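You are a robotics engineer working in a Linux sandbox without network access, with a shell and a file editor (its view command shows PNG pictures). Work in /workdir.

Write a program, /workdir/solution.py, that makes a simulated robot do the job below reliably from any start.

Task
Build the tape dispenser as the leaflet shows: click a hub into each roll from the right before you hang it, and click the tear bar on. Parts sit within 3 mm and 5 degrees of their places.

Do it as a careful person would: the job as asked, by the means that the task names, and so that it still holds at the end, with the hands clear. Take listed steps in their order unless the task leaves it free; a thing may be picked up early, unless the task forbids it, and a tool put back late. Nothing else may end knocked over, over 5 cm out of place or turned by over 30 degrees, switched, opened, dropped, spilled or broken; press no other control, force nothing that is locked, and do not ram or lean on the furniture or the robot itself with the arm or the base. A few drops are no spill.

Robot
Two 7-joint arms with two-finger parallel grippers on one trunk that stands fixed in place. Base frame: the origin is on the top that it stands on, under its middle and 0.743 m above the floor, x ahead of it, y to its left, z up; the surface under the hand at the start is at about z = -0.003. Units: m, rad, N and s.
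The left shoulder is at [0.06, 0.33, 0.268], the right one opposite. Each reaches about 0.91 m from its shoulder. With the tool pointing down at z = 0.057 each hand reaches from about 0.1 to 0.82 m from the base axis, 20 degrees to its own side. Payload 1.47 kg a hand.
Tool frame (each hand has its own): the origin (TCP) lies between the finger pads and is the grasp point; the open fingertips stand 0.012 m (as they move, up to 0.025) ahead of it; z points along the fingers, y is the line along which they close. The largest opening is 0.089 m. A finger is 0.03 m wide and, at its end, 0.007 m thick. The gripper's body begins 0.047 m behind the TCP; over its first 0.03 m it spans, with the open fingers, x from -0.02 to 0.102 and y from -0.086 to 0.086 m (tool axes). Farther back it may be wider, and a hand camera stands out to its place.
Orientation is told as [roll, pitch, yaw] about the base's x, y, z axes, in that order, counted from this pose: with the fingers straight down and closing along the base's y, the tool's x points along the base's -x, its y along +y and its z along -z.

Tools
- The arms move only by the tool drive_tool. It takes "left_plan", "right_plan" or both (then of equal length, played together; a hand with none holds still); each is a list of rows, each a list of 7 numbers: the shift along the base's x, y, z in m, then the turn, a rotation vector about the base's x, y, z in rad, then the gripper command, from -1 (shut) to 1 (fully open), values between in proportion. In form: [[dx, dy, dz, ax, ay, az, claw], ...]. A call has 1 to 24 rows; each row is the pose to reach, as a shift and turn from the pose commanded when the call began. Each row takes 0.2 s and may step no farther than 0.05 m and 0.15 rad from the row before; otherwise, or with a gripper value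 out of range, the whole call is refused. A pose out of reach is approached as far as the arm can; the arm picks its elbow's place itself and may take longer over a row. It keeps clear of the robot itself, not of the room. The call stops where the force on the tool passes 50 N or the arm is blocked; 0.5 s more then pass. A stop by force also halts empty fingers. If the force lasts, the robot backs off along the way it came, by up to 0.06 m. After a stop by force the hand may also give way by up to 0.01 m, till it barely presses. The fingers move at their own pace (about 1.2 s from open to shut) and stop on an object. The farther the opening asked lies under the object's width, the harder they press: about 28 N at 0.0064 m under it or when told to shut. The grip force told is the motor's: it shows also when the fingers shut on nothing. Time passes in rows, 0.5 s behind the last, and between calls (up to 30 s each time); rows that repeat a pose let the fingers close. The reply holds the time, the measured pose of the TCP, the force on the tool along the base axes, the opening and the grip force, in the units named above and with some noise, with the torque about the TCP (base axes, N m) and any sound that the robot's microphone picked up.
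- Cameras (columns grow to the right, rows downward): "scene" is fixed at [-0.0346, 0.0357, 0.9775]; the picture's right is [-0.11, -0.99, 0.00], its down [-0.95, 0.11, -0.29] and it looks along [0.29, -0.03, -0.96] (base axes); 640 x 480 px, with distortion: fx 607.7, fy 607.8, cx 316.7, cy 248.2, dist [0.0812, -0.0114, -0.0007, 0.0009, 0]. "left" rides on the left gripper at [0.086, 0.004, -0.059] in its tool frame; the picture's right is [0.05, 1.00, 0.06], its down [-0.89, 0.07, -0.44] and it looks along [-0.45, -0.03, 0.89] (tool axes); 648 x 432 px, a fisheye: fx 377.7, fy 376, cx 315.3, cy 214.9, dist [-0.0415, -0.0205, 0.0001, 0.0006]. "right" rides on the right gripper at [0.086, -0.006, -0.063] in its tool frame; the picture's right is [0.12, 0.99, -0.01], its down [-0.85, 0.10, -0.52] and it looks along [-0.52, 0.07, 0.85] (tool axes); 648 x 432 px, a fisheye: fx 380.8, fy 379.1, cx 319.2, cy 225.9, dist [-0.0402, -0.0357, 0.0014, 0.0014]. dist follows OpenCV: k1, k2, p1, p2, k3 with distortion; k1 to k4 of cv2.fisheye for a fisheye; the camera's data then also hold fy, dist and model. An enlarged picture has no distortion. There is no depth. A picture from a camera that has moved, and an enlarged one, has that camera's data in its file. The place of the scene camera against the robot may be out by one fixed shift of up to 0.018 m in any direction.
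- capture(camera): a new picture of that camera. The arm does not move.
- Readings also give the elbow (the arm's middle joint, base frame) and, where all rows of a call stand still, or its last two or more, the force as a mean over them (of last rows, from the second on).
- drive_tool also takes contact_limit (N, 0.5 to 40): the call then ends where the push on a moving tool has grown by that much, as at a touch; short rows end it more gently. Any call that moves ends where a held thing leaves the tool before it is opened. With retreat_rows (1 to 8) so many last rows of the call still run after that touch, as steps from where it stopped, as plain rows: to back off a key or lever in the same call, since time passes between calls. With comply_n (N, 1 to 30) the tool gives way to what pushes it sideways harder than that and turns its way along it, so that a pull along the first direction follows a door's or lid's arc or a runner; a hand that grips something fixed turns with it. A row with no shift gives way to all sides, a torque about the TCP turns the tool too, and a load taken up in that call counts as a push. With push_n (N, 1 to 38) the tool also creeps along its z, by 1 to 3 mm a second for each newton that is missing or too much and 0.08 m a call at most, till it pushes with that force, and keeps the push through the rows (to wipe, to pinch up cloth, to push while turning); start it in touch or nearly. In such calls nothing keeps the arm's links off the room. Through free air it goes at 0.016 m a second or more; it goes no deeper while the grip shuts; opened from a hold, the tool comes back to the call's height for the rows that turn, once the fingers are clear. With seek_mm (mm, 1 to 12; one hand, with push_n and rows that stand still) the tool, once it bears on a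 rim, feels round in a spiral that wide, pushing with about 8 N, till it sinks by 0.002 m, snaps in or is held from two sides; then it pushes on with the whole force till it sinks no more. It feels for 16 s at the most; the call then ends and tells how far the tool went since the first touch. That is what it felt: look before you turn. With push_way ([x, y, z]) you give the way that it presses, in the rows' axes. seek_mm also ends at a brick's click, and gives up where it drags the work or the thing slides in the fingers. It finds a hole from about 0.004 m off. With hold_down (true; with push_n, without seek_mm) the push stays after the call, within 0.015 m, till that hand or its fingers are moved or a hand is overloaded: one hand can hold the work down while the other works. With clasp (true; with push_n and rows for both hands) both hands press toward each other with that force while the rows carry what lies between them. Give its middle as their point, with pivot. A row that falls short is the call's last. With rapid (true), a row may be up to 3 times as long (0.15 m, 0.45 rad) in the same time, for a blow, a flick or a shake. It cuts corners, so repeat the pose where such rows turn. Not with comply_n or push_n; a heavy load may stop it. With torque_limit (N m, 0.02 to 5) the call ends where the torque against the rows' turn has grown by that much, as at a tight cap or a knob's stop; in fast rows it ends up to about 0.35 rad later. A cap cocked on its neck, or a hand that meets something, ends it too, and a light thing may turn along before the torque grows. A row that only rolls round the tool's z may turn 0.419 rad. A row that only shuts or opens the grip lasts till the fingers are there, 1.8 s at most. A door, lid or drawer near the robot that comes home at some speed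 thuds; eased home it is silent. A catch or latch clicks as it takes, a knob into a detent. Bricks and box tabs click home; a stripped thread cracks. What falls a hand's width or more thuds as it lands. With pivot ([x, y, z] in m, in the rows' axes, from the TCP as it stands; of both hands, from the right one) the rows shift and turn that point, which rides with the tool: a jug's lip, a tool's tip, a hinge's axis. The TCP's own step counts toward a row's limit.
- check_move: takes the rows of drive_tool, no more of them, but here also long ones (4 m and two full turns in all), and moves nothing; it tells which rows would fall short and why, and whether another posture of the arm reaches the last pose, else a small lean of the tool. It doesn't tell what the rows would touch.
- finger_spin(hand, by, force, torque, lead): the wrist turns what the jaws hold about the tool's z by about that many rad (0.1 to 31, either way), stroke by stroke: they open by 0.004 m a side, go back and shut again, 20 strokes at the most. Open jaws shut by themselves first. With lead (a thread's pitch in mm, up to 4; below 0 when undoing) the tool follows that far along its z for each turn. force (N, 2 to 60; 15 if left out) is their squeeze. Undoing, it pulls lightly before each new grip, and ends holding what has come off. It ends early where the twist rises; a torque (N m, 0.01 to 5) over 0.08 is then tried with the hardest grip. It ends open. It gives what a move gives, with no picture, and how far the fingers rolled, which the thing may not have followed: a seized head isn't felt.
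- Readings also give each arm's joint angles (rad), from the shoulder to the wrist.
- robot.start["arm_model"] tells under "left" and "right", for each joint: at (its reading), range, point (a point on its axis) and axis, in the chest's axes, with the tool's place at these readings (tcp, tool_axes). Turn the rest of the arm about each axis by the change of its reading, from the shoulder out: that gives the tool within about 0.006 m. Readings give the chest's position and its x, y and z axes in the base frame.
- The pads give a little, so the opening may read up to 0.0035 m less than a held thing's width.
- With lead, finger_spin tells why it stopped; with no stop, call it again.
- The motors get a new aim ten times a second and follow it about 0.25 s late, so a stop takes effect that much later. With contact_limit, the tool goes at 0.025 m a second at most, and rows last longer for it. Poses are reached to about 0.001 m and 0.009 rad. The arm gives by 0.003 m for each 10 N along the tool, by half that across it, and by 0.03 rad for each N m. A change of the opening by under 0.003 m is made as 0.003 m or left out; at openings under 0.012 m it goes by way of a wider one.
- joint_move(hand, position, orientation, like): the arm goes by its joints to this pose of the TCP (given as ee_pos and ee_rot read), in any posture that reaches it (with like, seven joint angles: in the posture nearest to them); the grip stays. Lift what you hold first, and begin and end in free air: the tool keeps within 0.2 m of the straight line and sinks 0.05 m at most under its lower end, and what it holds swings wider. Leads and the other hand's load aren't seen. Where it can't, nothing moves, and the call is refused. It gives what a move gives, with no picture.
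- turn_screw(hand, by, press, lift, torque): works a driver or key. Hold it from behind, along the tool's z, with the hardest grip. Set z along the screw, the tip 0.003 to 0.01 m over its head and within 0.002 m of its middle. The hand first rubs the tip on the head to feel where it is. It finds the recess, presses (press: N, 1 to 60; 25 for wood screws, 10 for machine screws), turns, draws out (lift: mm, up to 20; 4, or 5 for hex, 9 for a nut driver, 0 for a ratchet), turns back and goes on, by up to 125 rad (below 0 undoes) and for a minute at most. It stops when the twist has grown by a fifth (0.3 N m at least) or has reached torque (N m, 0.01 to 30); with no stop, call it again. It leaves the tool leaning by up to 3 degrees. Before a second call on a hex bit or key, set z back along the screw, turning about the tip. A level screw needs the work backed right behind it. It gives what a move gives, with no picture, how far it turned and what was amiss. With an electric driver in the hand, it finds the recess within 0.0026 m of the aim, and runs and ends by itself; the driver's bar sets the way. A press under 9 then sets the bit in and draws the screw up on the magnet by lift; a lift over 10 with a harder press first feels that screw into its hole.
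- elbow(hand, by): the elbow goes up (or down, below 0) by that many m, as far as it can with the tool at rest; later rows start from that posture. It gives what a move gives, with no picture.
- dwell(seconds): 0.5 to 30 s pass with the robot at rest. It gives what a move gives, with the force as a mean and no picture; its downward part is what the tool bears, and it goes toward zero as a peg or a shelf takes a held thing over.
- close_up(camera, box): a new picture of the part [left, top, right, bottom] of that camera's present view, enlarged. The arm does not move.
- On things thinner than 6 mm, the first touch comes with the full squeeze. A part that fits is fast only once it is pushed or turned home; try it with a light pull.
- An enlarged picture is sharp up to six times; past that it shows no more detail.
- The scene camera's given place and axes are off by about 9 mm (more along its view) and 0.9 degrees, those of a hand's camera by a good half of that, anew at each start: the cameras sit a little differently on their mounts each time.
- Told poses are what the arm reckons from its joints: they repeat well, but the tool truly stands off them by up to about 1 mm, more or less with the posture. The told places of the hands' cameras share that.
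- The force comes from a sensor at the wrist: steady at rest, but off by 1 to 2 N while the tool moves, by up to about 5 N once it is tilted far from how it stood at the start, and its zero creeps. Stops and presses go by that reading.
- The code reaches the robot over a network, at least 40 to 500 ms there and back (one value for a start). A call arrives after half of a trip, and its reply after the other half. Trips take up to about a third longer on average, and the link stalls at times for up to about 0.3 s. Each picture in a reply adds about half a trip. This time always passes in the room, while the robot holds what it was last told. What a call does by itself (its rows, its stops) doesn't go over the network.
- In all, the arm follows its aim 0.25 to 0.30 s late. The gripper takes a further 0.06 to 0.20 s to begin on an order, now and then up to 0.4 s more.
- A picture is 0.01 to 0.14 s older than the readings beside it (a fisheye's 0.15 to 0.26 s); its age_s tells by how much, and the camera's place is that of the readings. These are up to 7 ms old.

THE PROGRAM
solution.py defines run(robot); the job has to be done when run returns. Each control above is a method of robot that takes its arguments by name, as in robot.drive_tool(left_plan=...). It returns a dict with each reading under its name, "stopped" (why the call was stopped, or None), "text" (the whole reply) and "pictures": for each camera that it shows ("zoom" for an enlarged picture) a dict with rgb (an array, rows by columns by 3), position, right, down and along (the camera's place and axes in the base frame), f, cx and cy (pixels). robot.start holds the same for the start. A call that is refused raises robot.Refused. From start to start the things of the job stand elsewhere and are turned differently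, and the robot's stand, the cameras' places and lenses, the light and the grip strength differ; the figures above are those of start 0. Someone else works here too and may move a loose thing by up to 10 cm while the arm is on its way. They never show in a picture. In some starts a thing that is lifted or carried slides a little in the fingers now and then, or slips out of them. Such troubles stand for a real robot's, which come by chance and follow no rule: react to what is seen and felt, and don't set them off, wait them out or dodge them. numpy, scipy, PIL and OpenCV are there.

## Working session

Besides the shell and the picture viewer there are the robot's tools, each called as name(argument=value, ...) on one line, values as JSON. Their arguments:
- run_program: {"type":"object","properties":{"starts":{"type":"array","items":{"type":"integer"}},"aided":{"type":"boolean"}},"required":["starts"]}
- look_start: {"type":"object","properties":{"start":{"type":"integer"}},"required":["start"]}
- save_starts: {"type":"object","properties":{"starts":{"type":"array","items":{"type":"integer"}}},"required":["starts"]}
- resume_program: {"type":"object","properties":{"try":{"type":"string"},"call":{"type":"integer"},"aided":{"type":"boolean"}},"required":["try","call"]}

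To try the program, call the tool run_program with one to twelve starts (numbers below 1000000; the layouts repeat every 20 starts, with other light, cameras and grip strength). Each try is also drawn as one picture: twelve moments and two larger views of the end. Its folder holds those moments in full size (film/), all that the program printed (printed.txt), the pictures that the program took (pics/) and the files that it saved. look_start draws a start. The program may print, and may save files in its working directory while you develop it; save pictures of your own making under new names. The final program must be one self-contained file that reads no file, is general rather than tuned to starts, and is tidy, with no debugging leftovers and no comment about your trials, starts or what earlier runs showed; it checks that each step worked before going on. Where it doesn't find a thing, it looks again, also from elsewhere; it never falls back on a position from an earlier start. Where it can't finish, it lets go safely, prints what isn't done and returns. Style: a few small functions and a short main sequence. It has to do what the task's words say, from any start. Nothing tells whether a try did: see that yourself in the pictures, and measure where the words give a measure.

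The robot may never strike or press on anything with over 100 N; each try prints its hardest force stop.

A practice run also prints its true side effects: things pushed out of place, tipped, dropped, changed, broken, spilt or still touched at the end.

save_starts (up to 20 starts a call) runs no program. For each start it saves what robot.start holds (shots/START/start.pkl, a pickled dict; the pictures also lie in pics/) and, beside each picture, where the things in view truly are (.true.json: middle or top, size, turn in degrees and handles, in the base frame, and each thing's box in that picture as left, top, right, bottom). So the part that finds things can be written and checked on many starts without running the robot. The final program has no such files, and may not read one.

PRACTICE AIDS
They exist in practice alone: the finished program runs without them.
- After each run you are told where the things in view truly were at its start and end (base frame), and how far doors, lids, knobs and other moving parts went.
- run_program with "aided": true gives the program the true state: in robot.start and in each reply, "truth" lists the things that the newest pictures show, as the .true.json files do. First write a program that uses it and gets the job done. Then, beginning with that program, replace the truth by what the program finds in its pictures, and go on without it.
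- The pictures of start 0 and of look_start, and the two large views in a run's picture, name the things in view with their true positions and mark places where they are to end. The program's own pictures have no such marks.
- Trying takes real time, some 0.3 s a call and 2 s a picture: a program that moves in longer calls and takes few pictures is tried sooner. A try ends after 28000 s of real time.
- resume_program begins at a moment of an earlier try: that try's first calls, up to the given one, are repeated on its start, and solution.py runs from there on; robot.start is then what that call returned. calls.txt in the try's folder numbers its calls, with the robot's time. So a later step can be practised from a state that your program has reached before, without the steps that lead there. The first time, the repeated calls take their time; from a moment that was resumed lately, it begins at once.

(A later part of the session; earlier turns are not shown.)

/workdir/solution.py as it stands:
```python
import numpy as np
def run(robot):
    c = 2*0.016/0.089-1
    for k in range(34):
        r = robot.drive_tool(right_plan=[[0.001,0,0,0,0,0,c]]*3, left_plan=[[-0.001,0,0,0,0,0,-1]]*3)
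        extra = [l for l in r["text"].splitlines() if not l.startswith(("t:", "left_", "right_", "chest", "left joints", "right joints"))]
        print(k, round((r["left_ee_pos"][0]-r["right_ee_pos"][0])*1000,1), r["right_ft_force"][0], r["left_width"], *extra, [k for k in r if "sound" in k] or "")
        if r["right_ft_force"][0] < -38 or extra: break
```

```bash
cd /workdir && ls && wc -l src/* && cat build.sh && cat src/1_shapes.py
```

```text
build.sh
cal.pkl
collect.py
core.py
dat.py
ed.py
lib0.py
m1.py
m2.py
m3.py
m4.py
m5.py
m6.py
meas.py
mont.py
off.py
pics
runs
shapes0.py
shots
solution.py
src
start0
t1.py
t2.py
t3.py
t4.py
t5.py
t6.py
v
  273 src/1_shapes.py
  279 src/2_vision.py
  109 src/3_hand.py
  146 src/4_bench.py
  159 src/5_handling.py
   40 src/6_job.py
   49 src/dbg.py
   36 src/t_hub.py
   17 src/t_run.py
   13 src/t_survey.py
 1121 total
#!/bin/bash
# usage: build.sh extra files...   (dev build with logging)
cat src/[1-9]_*.py "$@" src/dbg.py > solution.py
"""Builds the tape dispenser as its leaflet shows.

Parts are found by laying models of their edges over the hand cameras' pictures, again just
before each grip and each insertion. Poses are 4x4 matrices in m. The parts' own measures are
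in mm at nominal size; the kit's true size is measured on its base.
"""
from copy import copy
from dataclasses import dataclass, replace
from functools import lru_cache
from itertools import product, repeat

import cv2
import numpy as np
from numpy import pi
from numpy.linalg import inv, norm
from scipy.spatial import Delaunay
from scipy.spatial.transform import Rotation

MM = 0.001
X, Y, Z = np.eye(3)
DOWN = np.diag([-1.0, 1.0, -1.0])
WIDE_OPEN = 0.089


class Setback(Exception):
    """A step did not work; it may be tried again after a new look."""


# ---------------------------------------------------------------- geometry

def turn(vector):
    return Rotation.from_rotvec(vector).as_matrix()


def rotvec(matrix):
    return Rotation.from_matrix(matrix).as_rotvec()


def wrap(angle):
    return (angle + pi) % (2 * pi) - pi


def pose(place=(0, 0, 0), axes=np.eye(3)):
    matrix = np.eye(4)
    matrix[:3, :3], matrix[:3, 3] = axes, place
    return matrix


def apply(matrix, points):
    return points @ matrix[:3, :3].T + matrix[:3, 3]


def raised(matrix, height):
    return pose(Z * height) @ matrix


def swing(start, end):
    """Rotation vector of the shortest turn from one direction to another."""
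    axis = np.cross(start, end)
    return axis / max(norm(axis), 1e-9) * np.arctan2(norm(axis), start @ end)


def lean_and_yaw(tool):
    lean = swing(-Z, tool[:3, 2])
    ahead = -turn(-lean) @ tool[:3, 0]
    return lean, np.arctan2(ahead[1], ahead[0])


def grid(*spans):
    return np.stack(np.meshgrid(*spans), -1).reshape(-1, len(spans))


def span(reach, step):
    return np.arange(-int(reach / step), int(reach / step) + 1) * step


# ---------------------------------------------------------------- models

def loft(rings):
    """Corners and outward triangles of the closed skin over a stack of flat rings."""
    rings = np.array(rings, float)
    levels, count, _ = rings.shape
    this = np.arange(count)
    after = (this + 1) % count
    band = np.r_[np.c_[this, after, after + count], np.c_[this, after + count, this + count]]
    faces = np.vstack([band + level * count for level in range(levels - 1)])
    if np.allclose(rings[0], rings[-1]):
        faces %= (levels - 1) * count
    else:
        flat = np.float32(np.delete(rings[0], np.ptp(rings[0], axis=0).argmin(), 1))
        cap = np.sort([face for face in Delaunay(flat).simplices
                       if cv2.pointPolygonTest(flat, flat[face].mean(0).tolist(), False) > 0])
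        faces = np.vstack([faces, cap[:, ::-1], cap + (levels - 1) * count])
    corners = rings.reshape(-1, 3)
    return corners, faces if np.linalg.det(corners[faces]).sum() > 0 else faces[:, ::-1]


def prism(outline, axis, start, end):
    return loft([np.insert(np.array(outline, float), axis, level, 1) for level in (start, end)])


def lathe(profile, axis=0, centre=(0, 0), sides=32):
    angles = np.arange(sides) * 2 * pi / sides
    circle = np.c_[np.cos(angles), np.sin(angles)]
    return loft([np.insert(radius * circle + centre, axis, level, 1) for level, radius in profile])


def oblong(half_u, half_v, radius=0, centre=(0, 0)):
    arc = np.linspace(0, pi / 2, 5 if radius else 1)
    return np.vstack([np.c_[u * (half_u - radius) + radius * np.cos(arc + k * pi / 2),
                            v * (half_v - radius) + radius * np.sin(arc + k * pi / 2)]
                      for k, (u, v) in enumerate([(1, 1), (-1, 1), (-1, -1), (1, -1)])]) + centre


def mirrored(half, middle=0):
    return [(middle + u, v) for u, v in half] + [(middle - u, v) for u, v in half[::-1]]


class Shape:
    """A union of solids, with points strung along its edges. Its trim has another colour."""

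    def __init__(self, solids, spacing=1.5, trim=()):
        last_plain = sum(len(corners) for corners, _ in solids)
        solids = [*solids, *trim]
        firsts = np.cumsum([0] + [len(corners) for corners, _ in solids])
        faces = np.vstack([own + first for (_, own), first in zip(solids, firsts)])
        self.corners = np.vstack([corners for corners, _ in solids]) * MM
        self.boxes = [(corners.min(0) * MM, corners.max(0) * MM) for corners, _ in solids]
        self.radius = norm(self.corners, axis=1).max()
        self.triangles = self.corners[faces]
        normals = np.cross(*(self.triangles[:, k] - self.triangles[:, 0] for k in (1, 2)))
        normals /= norm(normals, axis=1, keepdims=True) + 1e-18
        owner = {(face[k - 1], face[k]): i for i, face in enumerate(faces) for k in range(3)}
        rows, in_trim, run = [], [], 0
        for (a, b), left in owner.items():
            right = owner.get((b, a), left)
            if a < b and normals[left] @ normals[right] < 0.9999:
                edge = self.corners[b] - self.corners[a]
                count, run = divmod(run + norm(edge) / (spacing * MM), 1)
                rows += [(self.corners[a] + edge * (k + 0.5) / count, edge / norm(edge),
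                          normals[left], normals[right]) for k in range(int(count))]
                in_trim += [a >= last_plain] * int(count)
        self.points, self.ways, self.left, self.right = np.array(rows).transpose(1, 0, 2)
        self.trim = np.array(in_trim)
        self.sharp = (self.left * self.right).sum(1) < 0.8

    def distance(self, points):
        """Roughly how near the nearest of the points comes; below 0 inside."""
        return min(np.maximum(low - points, points - high).max(1).min() for low, high in self.boxes)


def fingertip(opening):
    """How far the fingertips stand ahead of the TCP; they swing on 55 mm links."""
    return np.sqrt(0.0547 ** 2 - (opening / 2 - 0.0095) ** 2) - 0.030


@lru_cache(maxsize=None)
def gripper(opening_mm):
    """The room that fingers, palm, camera and wrist take up, in the tool frame."""
    half, tip = opening_mm / 2, fingertip(opening_mm * MM) / MM
    solids = [prism(oblong(20, 50), 2, -77, -47), prism(oblong(17, 20, 0, (86, 0)), 2, -85, -45),
              prism(oblong(39, 60), 2, -150, -77), prism(oblong(45, 45), 2, -290, -150)]
    link = [(half + 1, tip - 40), (half + 19, tip - 40), (62 + half * 0.55, -60), (half / 3, -60)]
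    for side in (1, -1):
        solids += [prism(oblong(15.5, 4, 0, (0, side * (half + 4))), 2, tip - 45, tip),
                   prism(oblong(9, 3.5, 0, (0, side * (half + 11))), 2, tip - 45, tip - 13),
                   prism(np.array(link) * (side, 1), 0, -18, 18)]
    return Shape(solids, 4)


FINGERTIPS = Shape([prism(outline, 1, side * inner, side * outer) for side in (1, -1)
                    for outline, inner, outer in [(oblong(14.7, 21, 2.9, (0.7, -11.2)), 44.5, 47.3),
                                                  (oblong(14.7, 26, 4.1, (0.7, -13.7)), 47.3, 52.4)]], 1)
FINGER_ROOTS = Shape([prism(outline, 1, side * inner, side * 60) for side in (1, -1)
                      for outline, inner in [(oblong(16, 25, 0, (0, -26)), 51.5),
                                             (oblong(19, 12, 0, (0, -38)), 43)]], 10)


@dataclass(eq=False)
class Grip:
    """A way to hold a part, in the part's frame."""
    closing: np.ndarray
    approach: np.ndarray
    tips: tuple          # the point between the fingertips
    width: float
    gap: float = 5       # room left by each finger on the way in
    cost: float = 0

    def tool(self, scale):
        place = np.array(self.tips) * MM * scale - self.approach * fingertip(self.width * MM * scale)
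        return pose(place, np.c_[np.cross(self.closing, self.approach), self.closing, self.approach])

    def opening(self, scale):
        return min(WIDE_OPEN, (self.width * scale + 2 * self.gap) * MM)


@dataclass(eq=False)
class Kind:
    """A sort of part. Its frame is that of the built dispenser: x right, y back, z up."""
    shape: Shape
    colour: str
    ups: tuple = (Z,)        # the axes that can point up while it lies about
    cradles: tuple = ()      # heights over the table at which its tray holds it level
    round: bool = False      # alike all round x
    reversible: bool = True  # alike after half a turn about z
    entry: float = 0         # how far it goes down into its seat
    grips: tuple = ()        # for setting it in
    lying_grips: tuple = ()  # for taking it up when it lies on another face


SLOTS = (-64.45, -22.15, 22.15, 64.45)
SLOT_Y, FORK_Y, PIN_Y, BASE_HEIGHT = 38.2, -32.2, -73.4, 18
FORK = mirrored([(12, 0), (12, 30.3), (7.5, 30.3), (4.6, 25.5), (4.6, 18.2)], FORK_Y)
BASE = Kind(Shape([prism(oblong(90, 90, 8), 2, -BASE_HEIGHT, 0)]
                  + [prism(oblong(4.3, 30.35, 0, (x, SLOT_Y)), 2, 0, 0.01) for x in SLOTS]
                  + [prism(FORK, 0, x - 2.9, x + 2.9) for x in (-74.4, 74.4)], 3,
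                  [lathe([(0, 2.9), (11.3, 2.9), (12.3, 1.9)], 2, (x, PIN_Y), 16) for x in (-60.3, 60.3)]),
            "dark", reversible=False)
LEAFLET = Kind(Shape([prism(oblong(210, 147.3), 2, -2, 0)], 6), "pale", reversible=False)
PLATE_OUTLINE = mirrored([(28, -37.5), (30, -34.5), (30, -27.5), (40.1, -27.5), (40.1, 18.5),
                          (20.1, 37.5), (9, 37.5), (5.6, 31.9), (5.6, 18.5)])
PLATE = Kind(Shape([loft([[(side * (3.96 if z > -37 else 2.5), y, z) for y, z in PLATE_OUTLINE]
                          for side in (-1, 1)])]),
             "red", (Z, X), entry=10,
             grips=(Grip(X, -Z, (0, 0, 10), 8), Grip(X, -Z, (0, 0, 10), 8, 2.5, 0.3),
                    Grip(X, -Z, (0, 0, 26), 8, 2.3, 1)),
             lying_grips=tuple(Grip(Y, s * X, (s * 2.8, 0, -8), 80) for s in (1, -1)))
ROLLER = Kind(Shape([lathe([(-80.8, 4), (-69.3, 4), (-69.3, 8.07), (69.3, 8.07), (69.3, 4),
                            (80.8, 4)], sides=24)], 2),
              "grey", cradles=(14,), round=True, entry=12, grips=(Grip(Y, -Z, (0, 0, -6.5), 16),))
BAR = Kind(Shape([prism(oblong(75.2, 8.8, 3.5), 2, -14.5, 9.2)], 2, [prism(oblong(68.2, 1.2), 2, 9.2, 14.3)]),
           "blue", (Z, Y), entry=12, grips=(Grip(Y, -Z, (0, 0, -11), 18),),
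           lying_grips=tuple(Grip(Z, s * Y, (x, s * 7.5, 0), 29) for s in (1, -1) for x in (42, -42)))
ROLL_SOLID = lathe([(-12.5, 16.8), (-12.5, 40), (12.5, 40), (12.5, 16.8), (-12.5, 16.8)], sides=40)
HUB_PROFILE = np.array([(-28.3, 5.05), (-14.1, 5.05), (-14.1, 13), (-10, 15.75), (10, 15.75),
                        (10, 21.4), (15.2, 21.4), (15.2, 5.05), (28.3, 5.05)])
HUB_HOME = 2.5   # from a roll's middle to its hub's
HUB = Kind(Shape([lathe(HUB_PROFILE)], 1), "grey", (turn(Y * 0.275) @ Z, turn(Y * -0.89) @ Z), (11,),
           round=True, reversible=False, 
           grips=(Grip(-Y, -Z, (22, 0, -7), 43), Grip(Y, -Z, (22, 0, -7), 43, cost=1)))
YELLOW, SILVER = (Kind(Shape([ROLL_SOLID]), colour, (Z, X), round=True, entry=55,
                       grips=(Grip(-Y, -Z, (0, 0, -8), 80), Grip(Y, -Z, (0, 0, -8), 80, cost=1)),
                       lying_grips=(Grip(Y, X, (8, 0, 0), 80),)) for colour in ("yellow", "grey"))
WITH_HUB = {kind: replace(kind, shape=Shape([ROLL_SOLID], 1.5, [lathe(HUB_PROFILE + (HUB_HOME, 0))]),
                          ups=(Z, turn(Y * 1.21) @ Z, turn(Y * -1.09) @ Z), reversible=False)
            for kind in (YELLOW, SILVER)}


class Part:
    def __init__(self, name, kind):
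        self.name, self.kind, self.scale = name, kind, 1.0
        self.carrier = None   # the hand that holds it, or the base once it is set in
        self.local = None     # its pose on its carrier or else in the room; None while unknown

    @property
    def pose(self):
        return self.local if self.carrier is None else self.carrier.pose @ self.local

    def put(self, place, carrier=None):
        self.carrier, self.local = carrier, place if carrier is None else inv(carrier.pose) @ place

    def sized(self, place=None):
        return (self.pose if place is None else place) @ pose(axes=np.eye(3) * self.scale)

    def alikes(self, place=None):
        """The poses in which the part looks just the same."""
        place = self.pose if place is None else place
        level = np.arctan2(-place[2, 1], place[2, 2])
        rolls = level + np.arange(18) * pi / 9 if self.kind.round else [0]
        return [place @ pose(axes=turn(X * roll) @ turn(Z * flip))
                for roll in rolls for flip in (0, pi)[:1 + self.kind.reversible]]
```

```bash
cd /workdir && cat src/2_vision.py
```

```text
# ---------------------------------------------------------------- seeing

def colour_mask(image, colour):
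    hue, saturation, value = cv2.split(cv2.cvtColor(image, cv2.COLOR_RGB2HSV))
    usual = np.median(value)
    if colour == "red":
        return ((hue > 325) | (hue < 22)) & (saturation > 0.42) & (value > 12)
    if colour == "blue":
        return (hue > 195) & (hue < 250) & (saturation > 0.35) & (value > 25)
    if colour == "yellow":
        return (hue > 42) & (hue < 85) & (saturation > 0.4) & (value > 35)
    if colour == "black":
        return value < 0.45 * usual
    if colour == "dark":
        return (value < 1.5 * usual) & ((saturation < 0.4) | (value < 30))
    return (saturation < 0.4) & (value > usual * (1.0 if colour == "pale" else 0.6))


class View:
    """An enlarged picture of a hand camera, with the hand's state when it was taken."""

    def __init__(self, picture, hand):
        self.image = cv2.GaussianBlur(np.float32(picture["rgb"]), (0, 0), 0.9)
        self.focal = picture["f"]
        self.centre = np.array([picture["cx"], picture["cy"]]) - 0.5
        self.size = np.array(self.image.shape[1::-1])
        self.hand = hand
        self.tool = camera_pose(picture) @ inv(hand.told_mount)
        self.grippers = [apply(each.pose, gripper(round(each.opening / MM)).triangles) for each in (hand, hand.mate)]
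        self.masks = {}
        self.slip = np.eye(4)   # how the arm stood off its told pose, as far as is known

    @property
    def from_tool(self):
        return inv(self.hand.mount)

    @property
    def from_world(self):
        return self.slip @ inv(self.tool @ self.hand.mount)

    def pixels(self, points):
        return points[..., :2] / np.maximum(points[..., 2:], 0.002) * self.focal + self.centre

    def cells(self, pixels):
        cells = np.clip(pixels + 0.5, 0, self.size - 1).astype(int)
        return cells[..., 1], cells[..., 0]

    def mask(self, colour):
        if colour not in self.masks:
            self.masks[colour] = colour_mask(self.image * self.hand.balance, colour)
        return self.masks[colour]

    def blind(self):
        """Where the hand itself fills the picture, and the picture's border."""
        blind = np.pad(np.zeros(self.size[::-1] - 2, np.uint8), 1, constant_values=1)
        for triangle in apply(self.from_world, np.vstack(self.grippers)):
            if triangle[:, 2].min() > 0.025:
                cv2.fillConvexPoly(blind, np.int32(self.pixels(triangle)), 1)
        return blind > 0

    def borders(self, colour):
        """For 16 outward directions: how far each pixel is from an edge with the colour inside."""
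        bright = np.sqrt(self.image * 255)
        du, dv = (cv2.Sobel(bright, cv2.CV_32F, *order) for order in ((1, 0), (0, 1)))
        rows, columns = np.nonzero(cv2.Canny(np.uint8(bright), 18, 36, L2gradient=True))
        du, dv = du[rows, columns], dv[rows, columns]
        angle = np.arctan2(2 * (du * dv).sum(1), (du * du - dv * dv).sum(1)) / 2
        maps = []
        for way in np.arange(16) * pi / 8:
            inside = self.cells(np.c_[columns - 2.5 * np.cos(way), rows - 2.5 * np.sin(way)])
            chosen = (abs(np.sin(angle - way)) < 0.35) & self.mask(colour)[inside]
            blank = np.ones(self.image.shape[:2], np.uint8)
            blank[rows[chosen], columns[chosen]] = 0
            maps.append(np.minimum(cv2.distanceTransform(blank, cv2.DIST_L2, 3), 1000))
        return np.array(maps)

    def edges_near(self, pixels, normals, reach):
        """Offset along each normal to the likeliest edge, and how clear that edge is."""
        steps = np.arange(-int(reach) - 2, int(reach) + 3)
        lines = pixels[:, None] + steps[:, None] * normals[:, None]
        sideways = (normals[:, ::-1] * (1, -1))[:, None]
        profile = sum(cv2.remap(self.image, np.float32(lines + side * sideways), None, cv2.INTER_LINEAR,
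                                borderMode=cv2.BORDER_REPLICATE) for side in (-2, 0, 2)) / 3
        slope = norm(profile[:, 2:] - profile[:, :-2], axis=2)
        before, here, after = slope[:, :-2], slope[:, 1:-1], slope[:, 2:]
        contrast = here ** 2 / (profile[:, 2:-2].mean(2) + 10)
        clarity = ((here >= before) & (here > after) & (contrast > 0.1)) * contrast / (contrast + 1)
        best = np.arange(len(pixels)), (clarity * np.exp(-(steps[2:-2] / reach) ** 2)).argmax(1)
        fraction = 0.5 * (before - after)[best] / np.minimum((before - 2 * here + after)[best], -1e-6)
        return steps[2:-2][best[1]] + np.clip(fraction, -1, 1), clarity[best]


def camera_pose(picture):
    axes = np.c_[picture["right"], picture["down"], picture["along"]]
    return pose(picture["position"], turn(rotvec(axes)))


def hidden(points, triangles):
    """Which points lie behind one of the triangles, all in the camera's frame."""
    facing = inv(triangles[np.linalg.det(triangles) < -1e-13]).transpose(0, 2, 1)
    shares = (np.float32(facing).reshape(-1, 3) @ np.float32(points).T).reshape(len(facing), 3, -1)
    return ((shares.min(1) > 0) & (shares.sum(1) > 1.004)).any(0)


def outline(view, shape, to_camera, screens=None):
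    """Which of a shape's edge points face the camera, their pixels and normals, and which of them
    lie on its rim. With screens (triangles), only those that the picture really shows."""
    eye = shape.points - inv(to_camera)[:3, 3]
    left, right = (np.einsum("ij,ij->i", normals, eye) < 0 for normals in (shape.left, shape.right))
    chosen = np.flatnonzero((left != right) | (left & shape.sharp))
    if screens is not None:
        points = apply(to_camera, shape.points[chosen])
        inside = (abs(view.pixels(points) - view.size / 2) < view.size / 2 - 5).all(1)
        chosen = chosen[inside & ~hidden(points, np.vstack([apply(to_camera, shape.triangles), screens]))]
    points = shape.points[chosen]
    pixels = view.pixels(apply(to_camera, points))
    ways = view.pixels(apply(to_camera, points + MM * shape.ways[chosen])) - pixels
    normals = ways[:, ::-1] * (-1, 1) / (norm(ways, axis=1, keepdims=True) + 1e-12)
    return chosen, pixels, normals * np.where(left[chosen], 1, -1)[:, None], (left != right)[chosen]


class Guess:
    """A pose to be refined, and how far its shift, turn and size may be off."""

    def __init__(self, first, shift, angle, size=()):
        self.first = first
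        self.spread = np.r_[np.ones(3) * shift, np.ones(3) * angle, size] + 1e-7
        self.change = np.zeros(len(self.spread))

    def pose(self, extra=0):
        change = self.change + extra
        return pose(self.first[:3, 3] + change[:3],
                    turn(change[3:6]) @ self.first[:3, :3] * (1 + change[6:].sum()))


class Sight:
    """One picture's part in a fit: the way from the guess's frame to the camera, what may hide
    the shape there, and how far the arm may have stood off its told pose."""

    def __init__(self, view, to_camera, screens, slack=0):
        self.view, self.to_camera, self.screens = view, to_camera, screens
        self.slack = Guess(np.eye(4), slack, 2 * slack)


def edge_equations(sight, shape, guess, reach):
    """Linear equations for the changes of guess and slack that lay the shape on the edges seen."""
    view, count = sight.view, len(guess.change)

    def chain(extra):
        return sight.slack.pose(extra[count:]) @ sight.to_camera @ guess.pose(extra[:count])

    now = chain(np.zeros(count + 6))
    chosen, pixels, normals, _ = outline(view, shape, now, sight.screens)
    points = shape.points[chosen]
    if not len(points):
        return np.zeros((0, count + 6)), np.zeros(0), np.zeros(0), 1
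    reach = np.clip(reach * view.focal / norm(now[:3, 3]), 2.5, 30)
    slopes = [((view.pixels(apply(chain(extra), points)) - pixels) * normals).sum(1) * 1e6
              for extra in np.eye(count + 6) * 1e-6]
    return np.array(slopes).T, *view.edges_near(pixels, normals, reach), reach / 4


def refine(sights, shape, colour, guess, reach=4 * MM):
    """Lays a shape on the pictures' edges. Gives, for each picture, how many points of its rim
    are borne out and how many should show."""
    unknowns, count = [guess] + [sight.slack for sight in sights], len(guess.change)
    stiffness = np.concatenate([item.spread for item in unknowns]) ** -2
    for share in (1, 0.7, 0.45, 0.3, 0.2, 0.15):
        equations = [edge_equations(sight, shape, guess, reach * share) for sight in sights]
        step = np.zeros(len(stiffness))
        for _ in range(6):
            matrix = np.diag(stiffness)
            pull = -stiffness * np.concatenate([item.change for item in unknowns])
            for k, (slopes, offsets, clarity, tolerance) in enumerate(equations):
                own = np.r_[:count, count + 6 * k:count + 6 * k + 6]
                weighted = slopes.T * clarity / (1 + ((offsets - slopes @ step[own]) / tolerance) ** 2) ** 2
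                matrix[np.ix_(own, own)] += weighted @ slopes
                pull[own] += weighted @ offsets
            step = np.linalg.solve(matrix, pull)
        for item, change in zip(unknowns, np.split(step, range(count, len(step), 6))):
            item.change += change
    return np.array([support(sight, shape, colour, guess.pose()) for sight in sights])


def support(sight, shape, colour, place):
    view, to_camera = sight.view, sight.slack.pose() @ sight.to_camera @ place
    chosen, pixels, normals, rim = outline(view, shape, to_camera, sight.screens)
    if not rim.any():
        return 0, 0
    tolerance = max(1.0, 0.8 * MM * view.focal / norm(to_camera[:3, 3]))
    offsets, clarity = view.edges_near(pixels[rim], normals[rim], 2 + 1.5 * tolerance)
    close = abs(offsets) < tolerance
    coloured = view.mask(colour)[view.cells(pixels[rim] - 2.5 * normals[rim])] | shape.trim[chosen[rim]]
    return worth(normals[rim]) @ (close * (clarity > 0.15) * (0.3 + 0.7 * coloured)) * rim.sum(), rim.sum()


def worth(normals):
    """Weights for points of a rim that give a long part's short ends their due."""
    weights = 1 / len(normals) + (normals @ inv(normals.T @ normals + 5 * np.eye(2)) * normals).sum(1)
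    return weights / weights.sum()


def agreement(counts):
    borne_out, expected = np.reshape(counts, (-1, 2)).sum(0)
    return borne_out / (expected + 10)


def search(views, shape, colour, turns, spots, step, count):
    """The best distinct poses of a shape, with their scores, among all turns at all spots."""
    maps = [np.where(view.blind(), np.float32(-1), view.borders(colour)) for view in views]
    if np.ptp(spots[:, 0]) > 0.1:
        spots = spots[sum(map(votes, views, maps, repeat(spots))) > 0]
    tiles = np.floor(spots[:, :2] / 0.15) @ (1, 100)
    found, best = [], []
    for axes, tile in product(turns, np.unique(tiles)):
        places = spots[tiles == tile]
        tally = np.zeros((2, len(places)))
        for view, distances in zip(views, maps):
            if len(places):
                tally += rim_hits(view, distances, shape, axes, places, step)
                alive = tally[0] > 0.3 * tally[1] - 0.12
                places, tally = places[alive], tally[:, alive]
        scores = tally[0] / (tally[1] + 0.5)
        found += [(scores[k], places[k], axes) for k in np.argsort(-scores)[:30]]
    for score, place, axes in sorted(found, key=lambda item: -item[0]):
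        if len(best) < count and not any(norm(place - other[:3, 3]) < 3 * step
                                         and norm(axes - other[:3, :3]) < 0.7 for _, other in best):
            best.append((score, pose(place, axes)))
    return best


def votes(view, distances, spots):
    """For a spot in view: 1 if an edge of the right colour is near, else -2."""
    points = apply(view.from_world, spots)
    away = distances.min(0)[view.cells(view.pixels(points))]
    return (away >= 0) * np.where(away < 0.028 * view.focal / abs(points[:, 2]), 1, -2)


def rim_hits(view, distances, shape, axes, places, step):
    """For each place: the share of the shape's rim that lies on edges, and the share in view."""
    middle, from_world = places.mean(0), view.from_world
    to_camera = from_world @ pose(middle, axes)
    chosen, _, normals, rim = outline(view, shape, to_camera)
    some = np.flatnonzero(rim & ~shape.trim[chosen])
    some = some[np.searchsorted(np.cumsum(worth(normals[some])), np.linspace(0.01, 0.99, 48))]
    ways = np.rint(np.arctan2(normals[some, 1], normals[some, 0]) * 8 / pi).astype(int) % 16
    x, y, z = (np.float32(apply(to_camera, shape.points[chosen[some]])).T[:, :, None]
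               + np.float32(from_world[:3, :3] @ (places - middle).T)[:, None])
    zoom = np.float32(view.focal) / np.maximum(z, 0.002)
    columns, rows = (np.clip(value * zoom + float(centre + 0.5), 0, int(size - 1)).astype(int)
                     for value, centre, size in zip((x, y), view.centre, view.size))
    away = distances[ways[:, None], rows, columns]
    hits = np.maximum(1 - away / np.maximum(4, 2 * step * zoom), 0)
    return np.array([(hits * (away >= 0)).mean(0), (away >= 0).mean(0)])


def calibrate(hand, views):
    """Finds the camera's colour cast and, from the open fingers, how it really sits on its hand."""
    colours = np.vstack([view.image[::4, ::4].reshape(-1, 3) for view in views])
    white = colours[colours.min(1) > np.percentile(colours.min(1), 85)].mean(0)
    hand.balance = white.mean() / white
    merged = copy(views[0])
    merged.image = np.max([view.image for view in views], 0)
    merged.tool, merged.masks, merged.grippers = np.eye(4), {}, [np.zeros((0, 3, 3))]
    shifts = grid(*[span(0.018, 0.0015)] * 3)
    results = []
    for _, trial in search([merged], FINGERTIPS, "black", [np.eye(3)], shifts, 0.0015, 4):
        guess = Guess(trial, 0.005, 0.01)
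        screens = apply(merged.from_tool @ trial, FINGER_ROOTS.triangles)
        for chosen, reach in (([merged], 4 * MM), (views, 1.5 * MM)):
            counts = refine([Sight(view, view.from_tool, screens) for view in chosen], FINGERTIPS, "black", guess, reach)
        results.append((agreement(counts), guess.pose()))
    score, fingers = max(results, key=lambda result: result[0])
    note("calibrate", hand.name, [r[0] for r in results], fingers[:3, 3] * 1000, rotvec(fingers[:3, :3]) * 1000, hand.balance)
    if score < 0.7:
        raise Setback(f"the {hand.name} camera does not show its fingers")
    hand.mount = inv(fingers @ pose(axes=turn(Y * 0.003))) @ hand.mount
```

```bash
cd /workdir && cat src/3_hand.py src/4_bench.py
```

```text
# ---------------------------------------------------------------- moving

class Hand:
    def __init__(self, robot, name):
        self.robot, self.name = robot, name
        self.side = 1 if name == "left" else -1
        self.reply = robot.start
        self.lens = robot.start["pictures"][name]
        self.shoulder = np.add(robot.start["chest position"], robot.start["arm_model"][name]["point"][0])
        self.told_mount = self.mount = inv(self.pose) @ camera_pose(self.lens)
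        self.balance = 1.0
        self.claw = 1.0
        self.mate = None    # the other hand

    def read(self, reading):
        return np.array(self.reply[f"{self.name}_{reading}"])

    @property
    def pose(self):
        return pose(self.read("ee_pos"), Rotation.from_euler("xyz", self.read("ee_rot")).as_matrix() @ DOWN)

    @property
    def opening(self):
        return float(self.read("width"))

    def middle_yaw(self, place):
        """The tool's yaw at a place when the wrist is in the middle of its range."""
        return np.arctan2(*(place - self.shoulder)[1::-1]) + self.side * pi

    def strain(self, tool):
        """A cost for poses that lean far or turn the wrist near its stop."""
        lean, yaw = lean_and_yaw(tool)
        return norm(lean) ** 2 + 4 * max(0, abs(wrap(yaw - self.middle_yaw(tool[:3, 3]))) - 2.6)

    def route(self, goals, step, angle):
        """Poses along straight legs through the goals, turning the way that the wrist allows."""
        place, (lean, yaw) = self.pose[:3, 3], lean_and_yaw(self.pose)
        wound = self.middle_yaw(place) + self.side * self.read("joint angles")[6]
        start, poses = np.r_[place, lean, wound + wrap(yaw - wound)], []
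        for goal in goals:
            lean, yaw = lean_and_yaw(goal)
            near = norm(goal[:2, 3] - start[:2]) < 0.08 and abs(wrap(yaw - start[6])) < 0.3
            middle = start[6] if near else self.middle_yaw(goal[:3, 3])
            leg = np.r_[goal[:3, 3], lean, middle + wrap(yaw - middle)] - start
            count = int(max(norm(leg[:3]) / step, (norm(leg[3:6]) + abs(leg[6])) / angle)) + 1
            for now in np.linspace(start, start + leg, count + 1)[1:]:
                poses.append(pose(now[:3], turn(now[3:6]) @ turn(Z * now[6]) @ DOWN))
            start = start + leg
        return poses

    def plan(self, poses, start):
        return {f"{self.name}_plan": [[*map(float, goal[:3, 3] - start[:3, 3]),
                                       *map(float, rotvec(goal[:3, :3] @ start[:3, :3].T)), self.claw]
                                      for goal in poses]}

    def reaches(self, *goals):
        try:
            reply = self.robot.check_move(**self.plan(self.route(goals, 0.5, 1.0), self.pose))
        except self.robot.Refused:
            return False
        note("reach", self.name, goals[-1][:3, 3], reply["text"]) if "fall short" in reply["text"] else None
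        return "fall short" not in reply["text"]

    def move(self, *goals, step=0.04, **options):
        """Drives through the goals; False if something stopped the hand."""
        start, poses = self.pose, self.route(goals, step, 0.135) + [goals[-1]]
        for first in range(0, len(poses), 24):
            self.reply = self.robot.drive_tool(**self.plan(poses[first:first + 24], start), **options)
            if self.reply["stopped"]:
                return False
            start = poses[first:first + 24][-1]
        return True

    def go(self, *goals, **options):
        """A move that has to arrive."""
        if not self.move(*goals, **options) or norm(self.pose[:3, 3] - goals[-1][:3, 3]) > 0.012:
            raise Setback(f"the {self.name} hand did not arrive ({self.reply['stopped']})")

    def settle(self, goal):
        """Takes out what a move has left between the told pose and the goal."""
        for _ in range(3):
            miss = inv(goal) @ self.pose
            if norm(miss[:3, 3]) < 0.3 * MM and norm(rotvec(miss[:3, :3])) < 0.004:
                break
            self.go(goal, step=0.01)

    def stay(self, rows=1, **options):
        self.reply = self.robot.drive_tool(**self.plan([np.eye(4)] * rows, np.eye(4)), **options)

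    def jaws(self, opening):
        self.claw = float(np.clip(2 * opening / WIDE_OPEN - 1, -1, 1))
        self.stay(3)

    def heard(self, sound):
        return any(sound in line and "sound" in line for line in self.reply["text"].splitlines())

    def photo(self, target=None, radius=None):
        """An enlarged picture of all that the camera sees, or of a ball round the target."""
        height, width = self.lens["rgb"].shape[:2]
        middle, half = np.array([width, height]) / 2, 0.41 * width
        if target is not None:
            way = apply(inv(self.pose @ self.mount), target)
            angles = way[:2] / norm(way[:2]) * np.arctan2(norm(way[:2]), way[2])
            middle = np.clip(self.lens["f"] * angles + (self.lens["cx"], self.lens["cy"]), 20, (width - 20, height - 20))
            half = min(half, self.lens["f"] * np.arctan(radius / norm(way)))
        box = np.clip(np.r_[middle - half, middle + half], 0, [width, height] * 2)
        return View(self.robot.close_up(camera=self.name, box=box.astype(int).tolist())["pictures"]["zoom"], self)


# ---------------------------------------------------------------- knowing where things are

FOUND = 0.58   # share of a part's rim that the pictures must bear out


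class Bench:
    """The hands, and where the things on the table were last seen."""

    def __init__(self, robot):
        self.hands = self.left, self.right = Hand(robot, "left"), Hand(robot, "right")
        self.left.mate, self.right.mate = self.right, self.left
        self.base, self.leaflet = Part("base", BASE), Part("leaflet", LEAFLET)
        self.parts = ([Part("side plate", PLATE) for _ in SLOTS]
                      + [Part("tear bar", BAR), Part("guide roller", ROLLER), Part("yellow roll", YELLOW),
                         Part("silver roll", SILVER), Part("hub", HUB), Part("hub", HUB)])

    @property
    def unit(self):
        """The length of a nominal millimetre in this kit."""
        return MM * self.base.scale

    @property
    def table(self):
        return self.base.pose[2, 3] - BASE_HEIGHT * self.unit

    @property
    def room(self):
        """A frame under the leaflet's middle: x toward the wall behind it, y to the left."""
        left = self.leaflet.pose[:3, 0] * (-1, -1, 0)
        return pose(self.leaflet.pose[:3, 3] * (1, 1, 0), turn(swing(Y, left)))

    def known(self, *but):
        return [part for part in [self.base, self.leaflet, *self.parts] if part.local is not None and part not in but]

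    def loose(self, kind):
        return [part for part in self.parts if part.kind is kind and part.carrier is None]

    def sights(self, views, part, slack=0.7 * MM):
        """The last picture fixes the frame, so that a fit holds for that arm as it stands now."""
        others = [apply(thing.sized(), thing.kind.shape.triangles) for thing in self.known(part)]
        return [Sight(view, view.from_world,
                      np.vstack([apply(view.from_world, triangles) for triangles in [*view.grippers, *others]]),
                      slack * (view is not views[-1])) for view in views]

    def fit(self, part, first, sights, shift=0.004, angle=0.1):
        """Refines a pose for a part; gives it, and what each picture makes of it."""
        if part is self.base:
            shift, angle = (shift, shift, 0.0005), (0.001, 0.001, angle)
        guess = Guess(part.sized(first), shift, angle)
        counts = refine(sights, part.kind.shape, part.kind.colour, guess)
        return guess.pose() @ pose(axes=np.eye(3) / part.scale), counts

    def confirm(self, part, views):
        """Whether the part is still about where it was; if so, its pose is brought up to date."""
        sights = self.sights(views, part)
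        found, counts = self.fit(part, part.pose, sights)
        for rider in self.parts:
            if rider.carrier is part:
                counts += [support(sight, rider.kind.shape, rider.kind.colour, rider.sized(found @ rider.local))
                           for sight in sights]
        note("confirm", part.name, [agreement(c) for c in counts], counts[:, 1], (found - part.pose)[:3, 3] * 1000, rotvec(found[:3, :3] @ part.pose[:3, :3].T))
        if agreement(counts) < FOUND or (counts[-1, 1] > 40 and agreement(counts[-1]) < 0.8 * FOUND):
            return False
        for sight in sights:
            sight.view.slip = sight.slack.pose() @ sight.view.slip
        part.put(found, part.carrier)
        return True

    def spots(self, middle, reach, step, height):
        """Places on the table round a middle, in front of the leaflet."""
        spots = grid(span(reach[0], step) + middle[0], span(reach[1], step) + middle[1], [height])
        local = apply(inv(self.leaflet.pose), spots)
        return spots[(local[:, 2] > 0) | (abs(local[:, 0]) > 0.21)]

    def vacant(self, place, kind):
        return all(norm(place[:3, 3] - part.pose[:3, 3]) > (0.012 if kind is PLATE else 0.025)
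                   for part in self.known(self.base))

    def find(self, kind, views, middle, reach, floor=4):
        """Searches for the missing parts of a kind, in their cradles or lying on this floor."""
        missing = [part for part in self.loose(kind) if part.pose is None]
        if not missing:
            return
        poses, scale = [], self.base.scale
        for up, level in [(up, floor) for up in kind.ups] + [(Z, height) for height in kind.cradles]:
            rest = turn(swing(up, Z)) * scale
            height = self.table + level * self.unit - (kind.shape.corners @ rest[2]).min()
            circle = 0.01 if kind.round and up[0] == 1 else pi if kind.reversible and up[2] == 1 else 2 * pi
            turns = [turn(Z * yaw) @ rest for yaw in np.arange(0, circle, 0.0055 / kind.shape.radius)]
            poses += search(views, kind.shape, kind.colour, turns, self.spots(middle, reach, 0.0035, height), 0.0035, 14)
        poses = [trial @ pose(axes=np.eye(3) / scale) for _, trial in sorted(poses, key=lambda item: -item[0])]
        for part in missing:
            poses = [trial for trial in poses if self.vacant(trial, kind)]
            fits = [self.fit(part, trial, self.sights(views, part)) for trial in poses[:8]]
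            fits = [(agreement(counts), found) for found, counts in fits if self.vacant(found, kind)]
            score, found = max(fits, key=lambda fit: fit[0], default=(0, None))
            note("find", part.name, [fit[0] for fit in fits], None if found is None else found[:3, 3])
            if score > FOUND:
                part.put(found)

    def find_large(self, part, views, turns, spots, step, angle, size=()):
        """Searches for the base or the leaflet; gives its pose, which includes its size."""
        shape, colour = part.kind.shape, part.kind.colour
        guesses = [Guess(trial, 0.006, angle, size) for _, trial in search(views, shape, colour, turns, spots, step, 6)]
        scores = [agreement(refine(self.sights(views, part), shape, colour, guess, 2 * step)) for guess in guesses]
        note("find", part.name, scores)
        if max(scores, default=0) < FOUND:
            raise Setback(f"the {part.name} is not to be seen")
        return guesses[np.argmax(scores)].pose()

    def find_leaflet(self, views):
        turns = [turn(Z * (yaw - pi / 2)) @ turn(X * pi / 3) for yaw in span(0.8, 0.04)]
        spots = grid(span(0.17, 0.008) + 0.57, span(0.35, 0.008), [0.127])
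        self.leaflet.put(self.find_large(self.leaflet, views, turns, spots, 0.008, (0.005, 0.005, 0.03)))

    def find_base(self, views):
        turns = [turn(Z * yaw) * scale for yaw in np.arange(0, 2 * pi, 0.07) for scale in (0.96, 1.04)]
        spots = self.spots((0.3, 0), (0.2, 0.28), 0.006, 0.015)
        self.resize(self.find_large(self.base, views, turns, spots, 0.006, (0.001, 0.001, 0.05), 0.03))

    def measure_base(self, views):
        guess = Guess(self.base.sized(), 0.005, (0.001, 0.001, 0.05), 0.02)
        counts = refine(self.sights(views, self.base), BASE.shape, BASE.colour, guess, 6 * MM)
        note("measure", [agreement(c) for c in counts], guess.change)
        if agreement(counts) < FOUND:
            raise Setback("the base is not where it was")
        self.resize(guess.pose())

    def resize(self, sized_base):
        scale = norm(sized_base[:3, 0])
        for part in [self.base, *self.parts]:
            part.scale = scale
        self.base.put(sized_base @ pose(axes=np.eye(3) / scale))

    def read_leaflet(self, views):
        """The rolls' kinds from left to right, as the leaflet's view from above shows them."""
        patch = grid(span(0.012, 0.002), span(0.016, 0.002) - 0.065, [0])
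        left, right = (max(view.mask("yellow")[view.cells(view.pixels(
            apply(view.from_world @ self.leaflet.pose, patch + X * x)))].mean() for view in views)
            for x in (0.128, 0.172))
        note("leaflet", left, right)
        if abs(left - right) < 0.15:
            raise Setback("the leaflet cannot be read")
        return (YELLOW, SILVER) if left > right else (SILVER, YELLOW)
```

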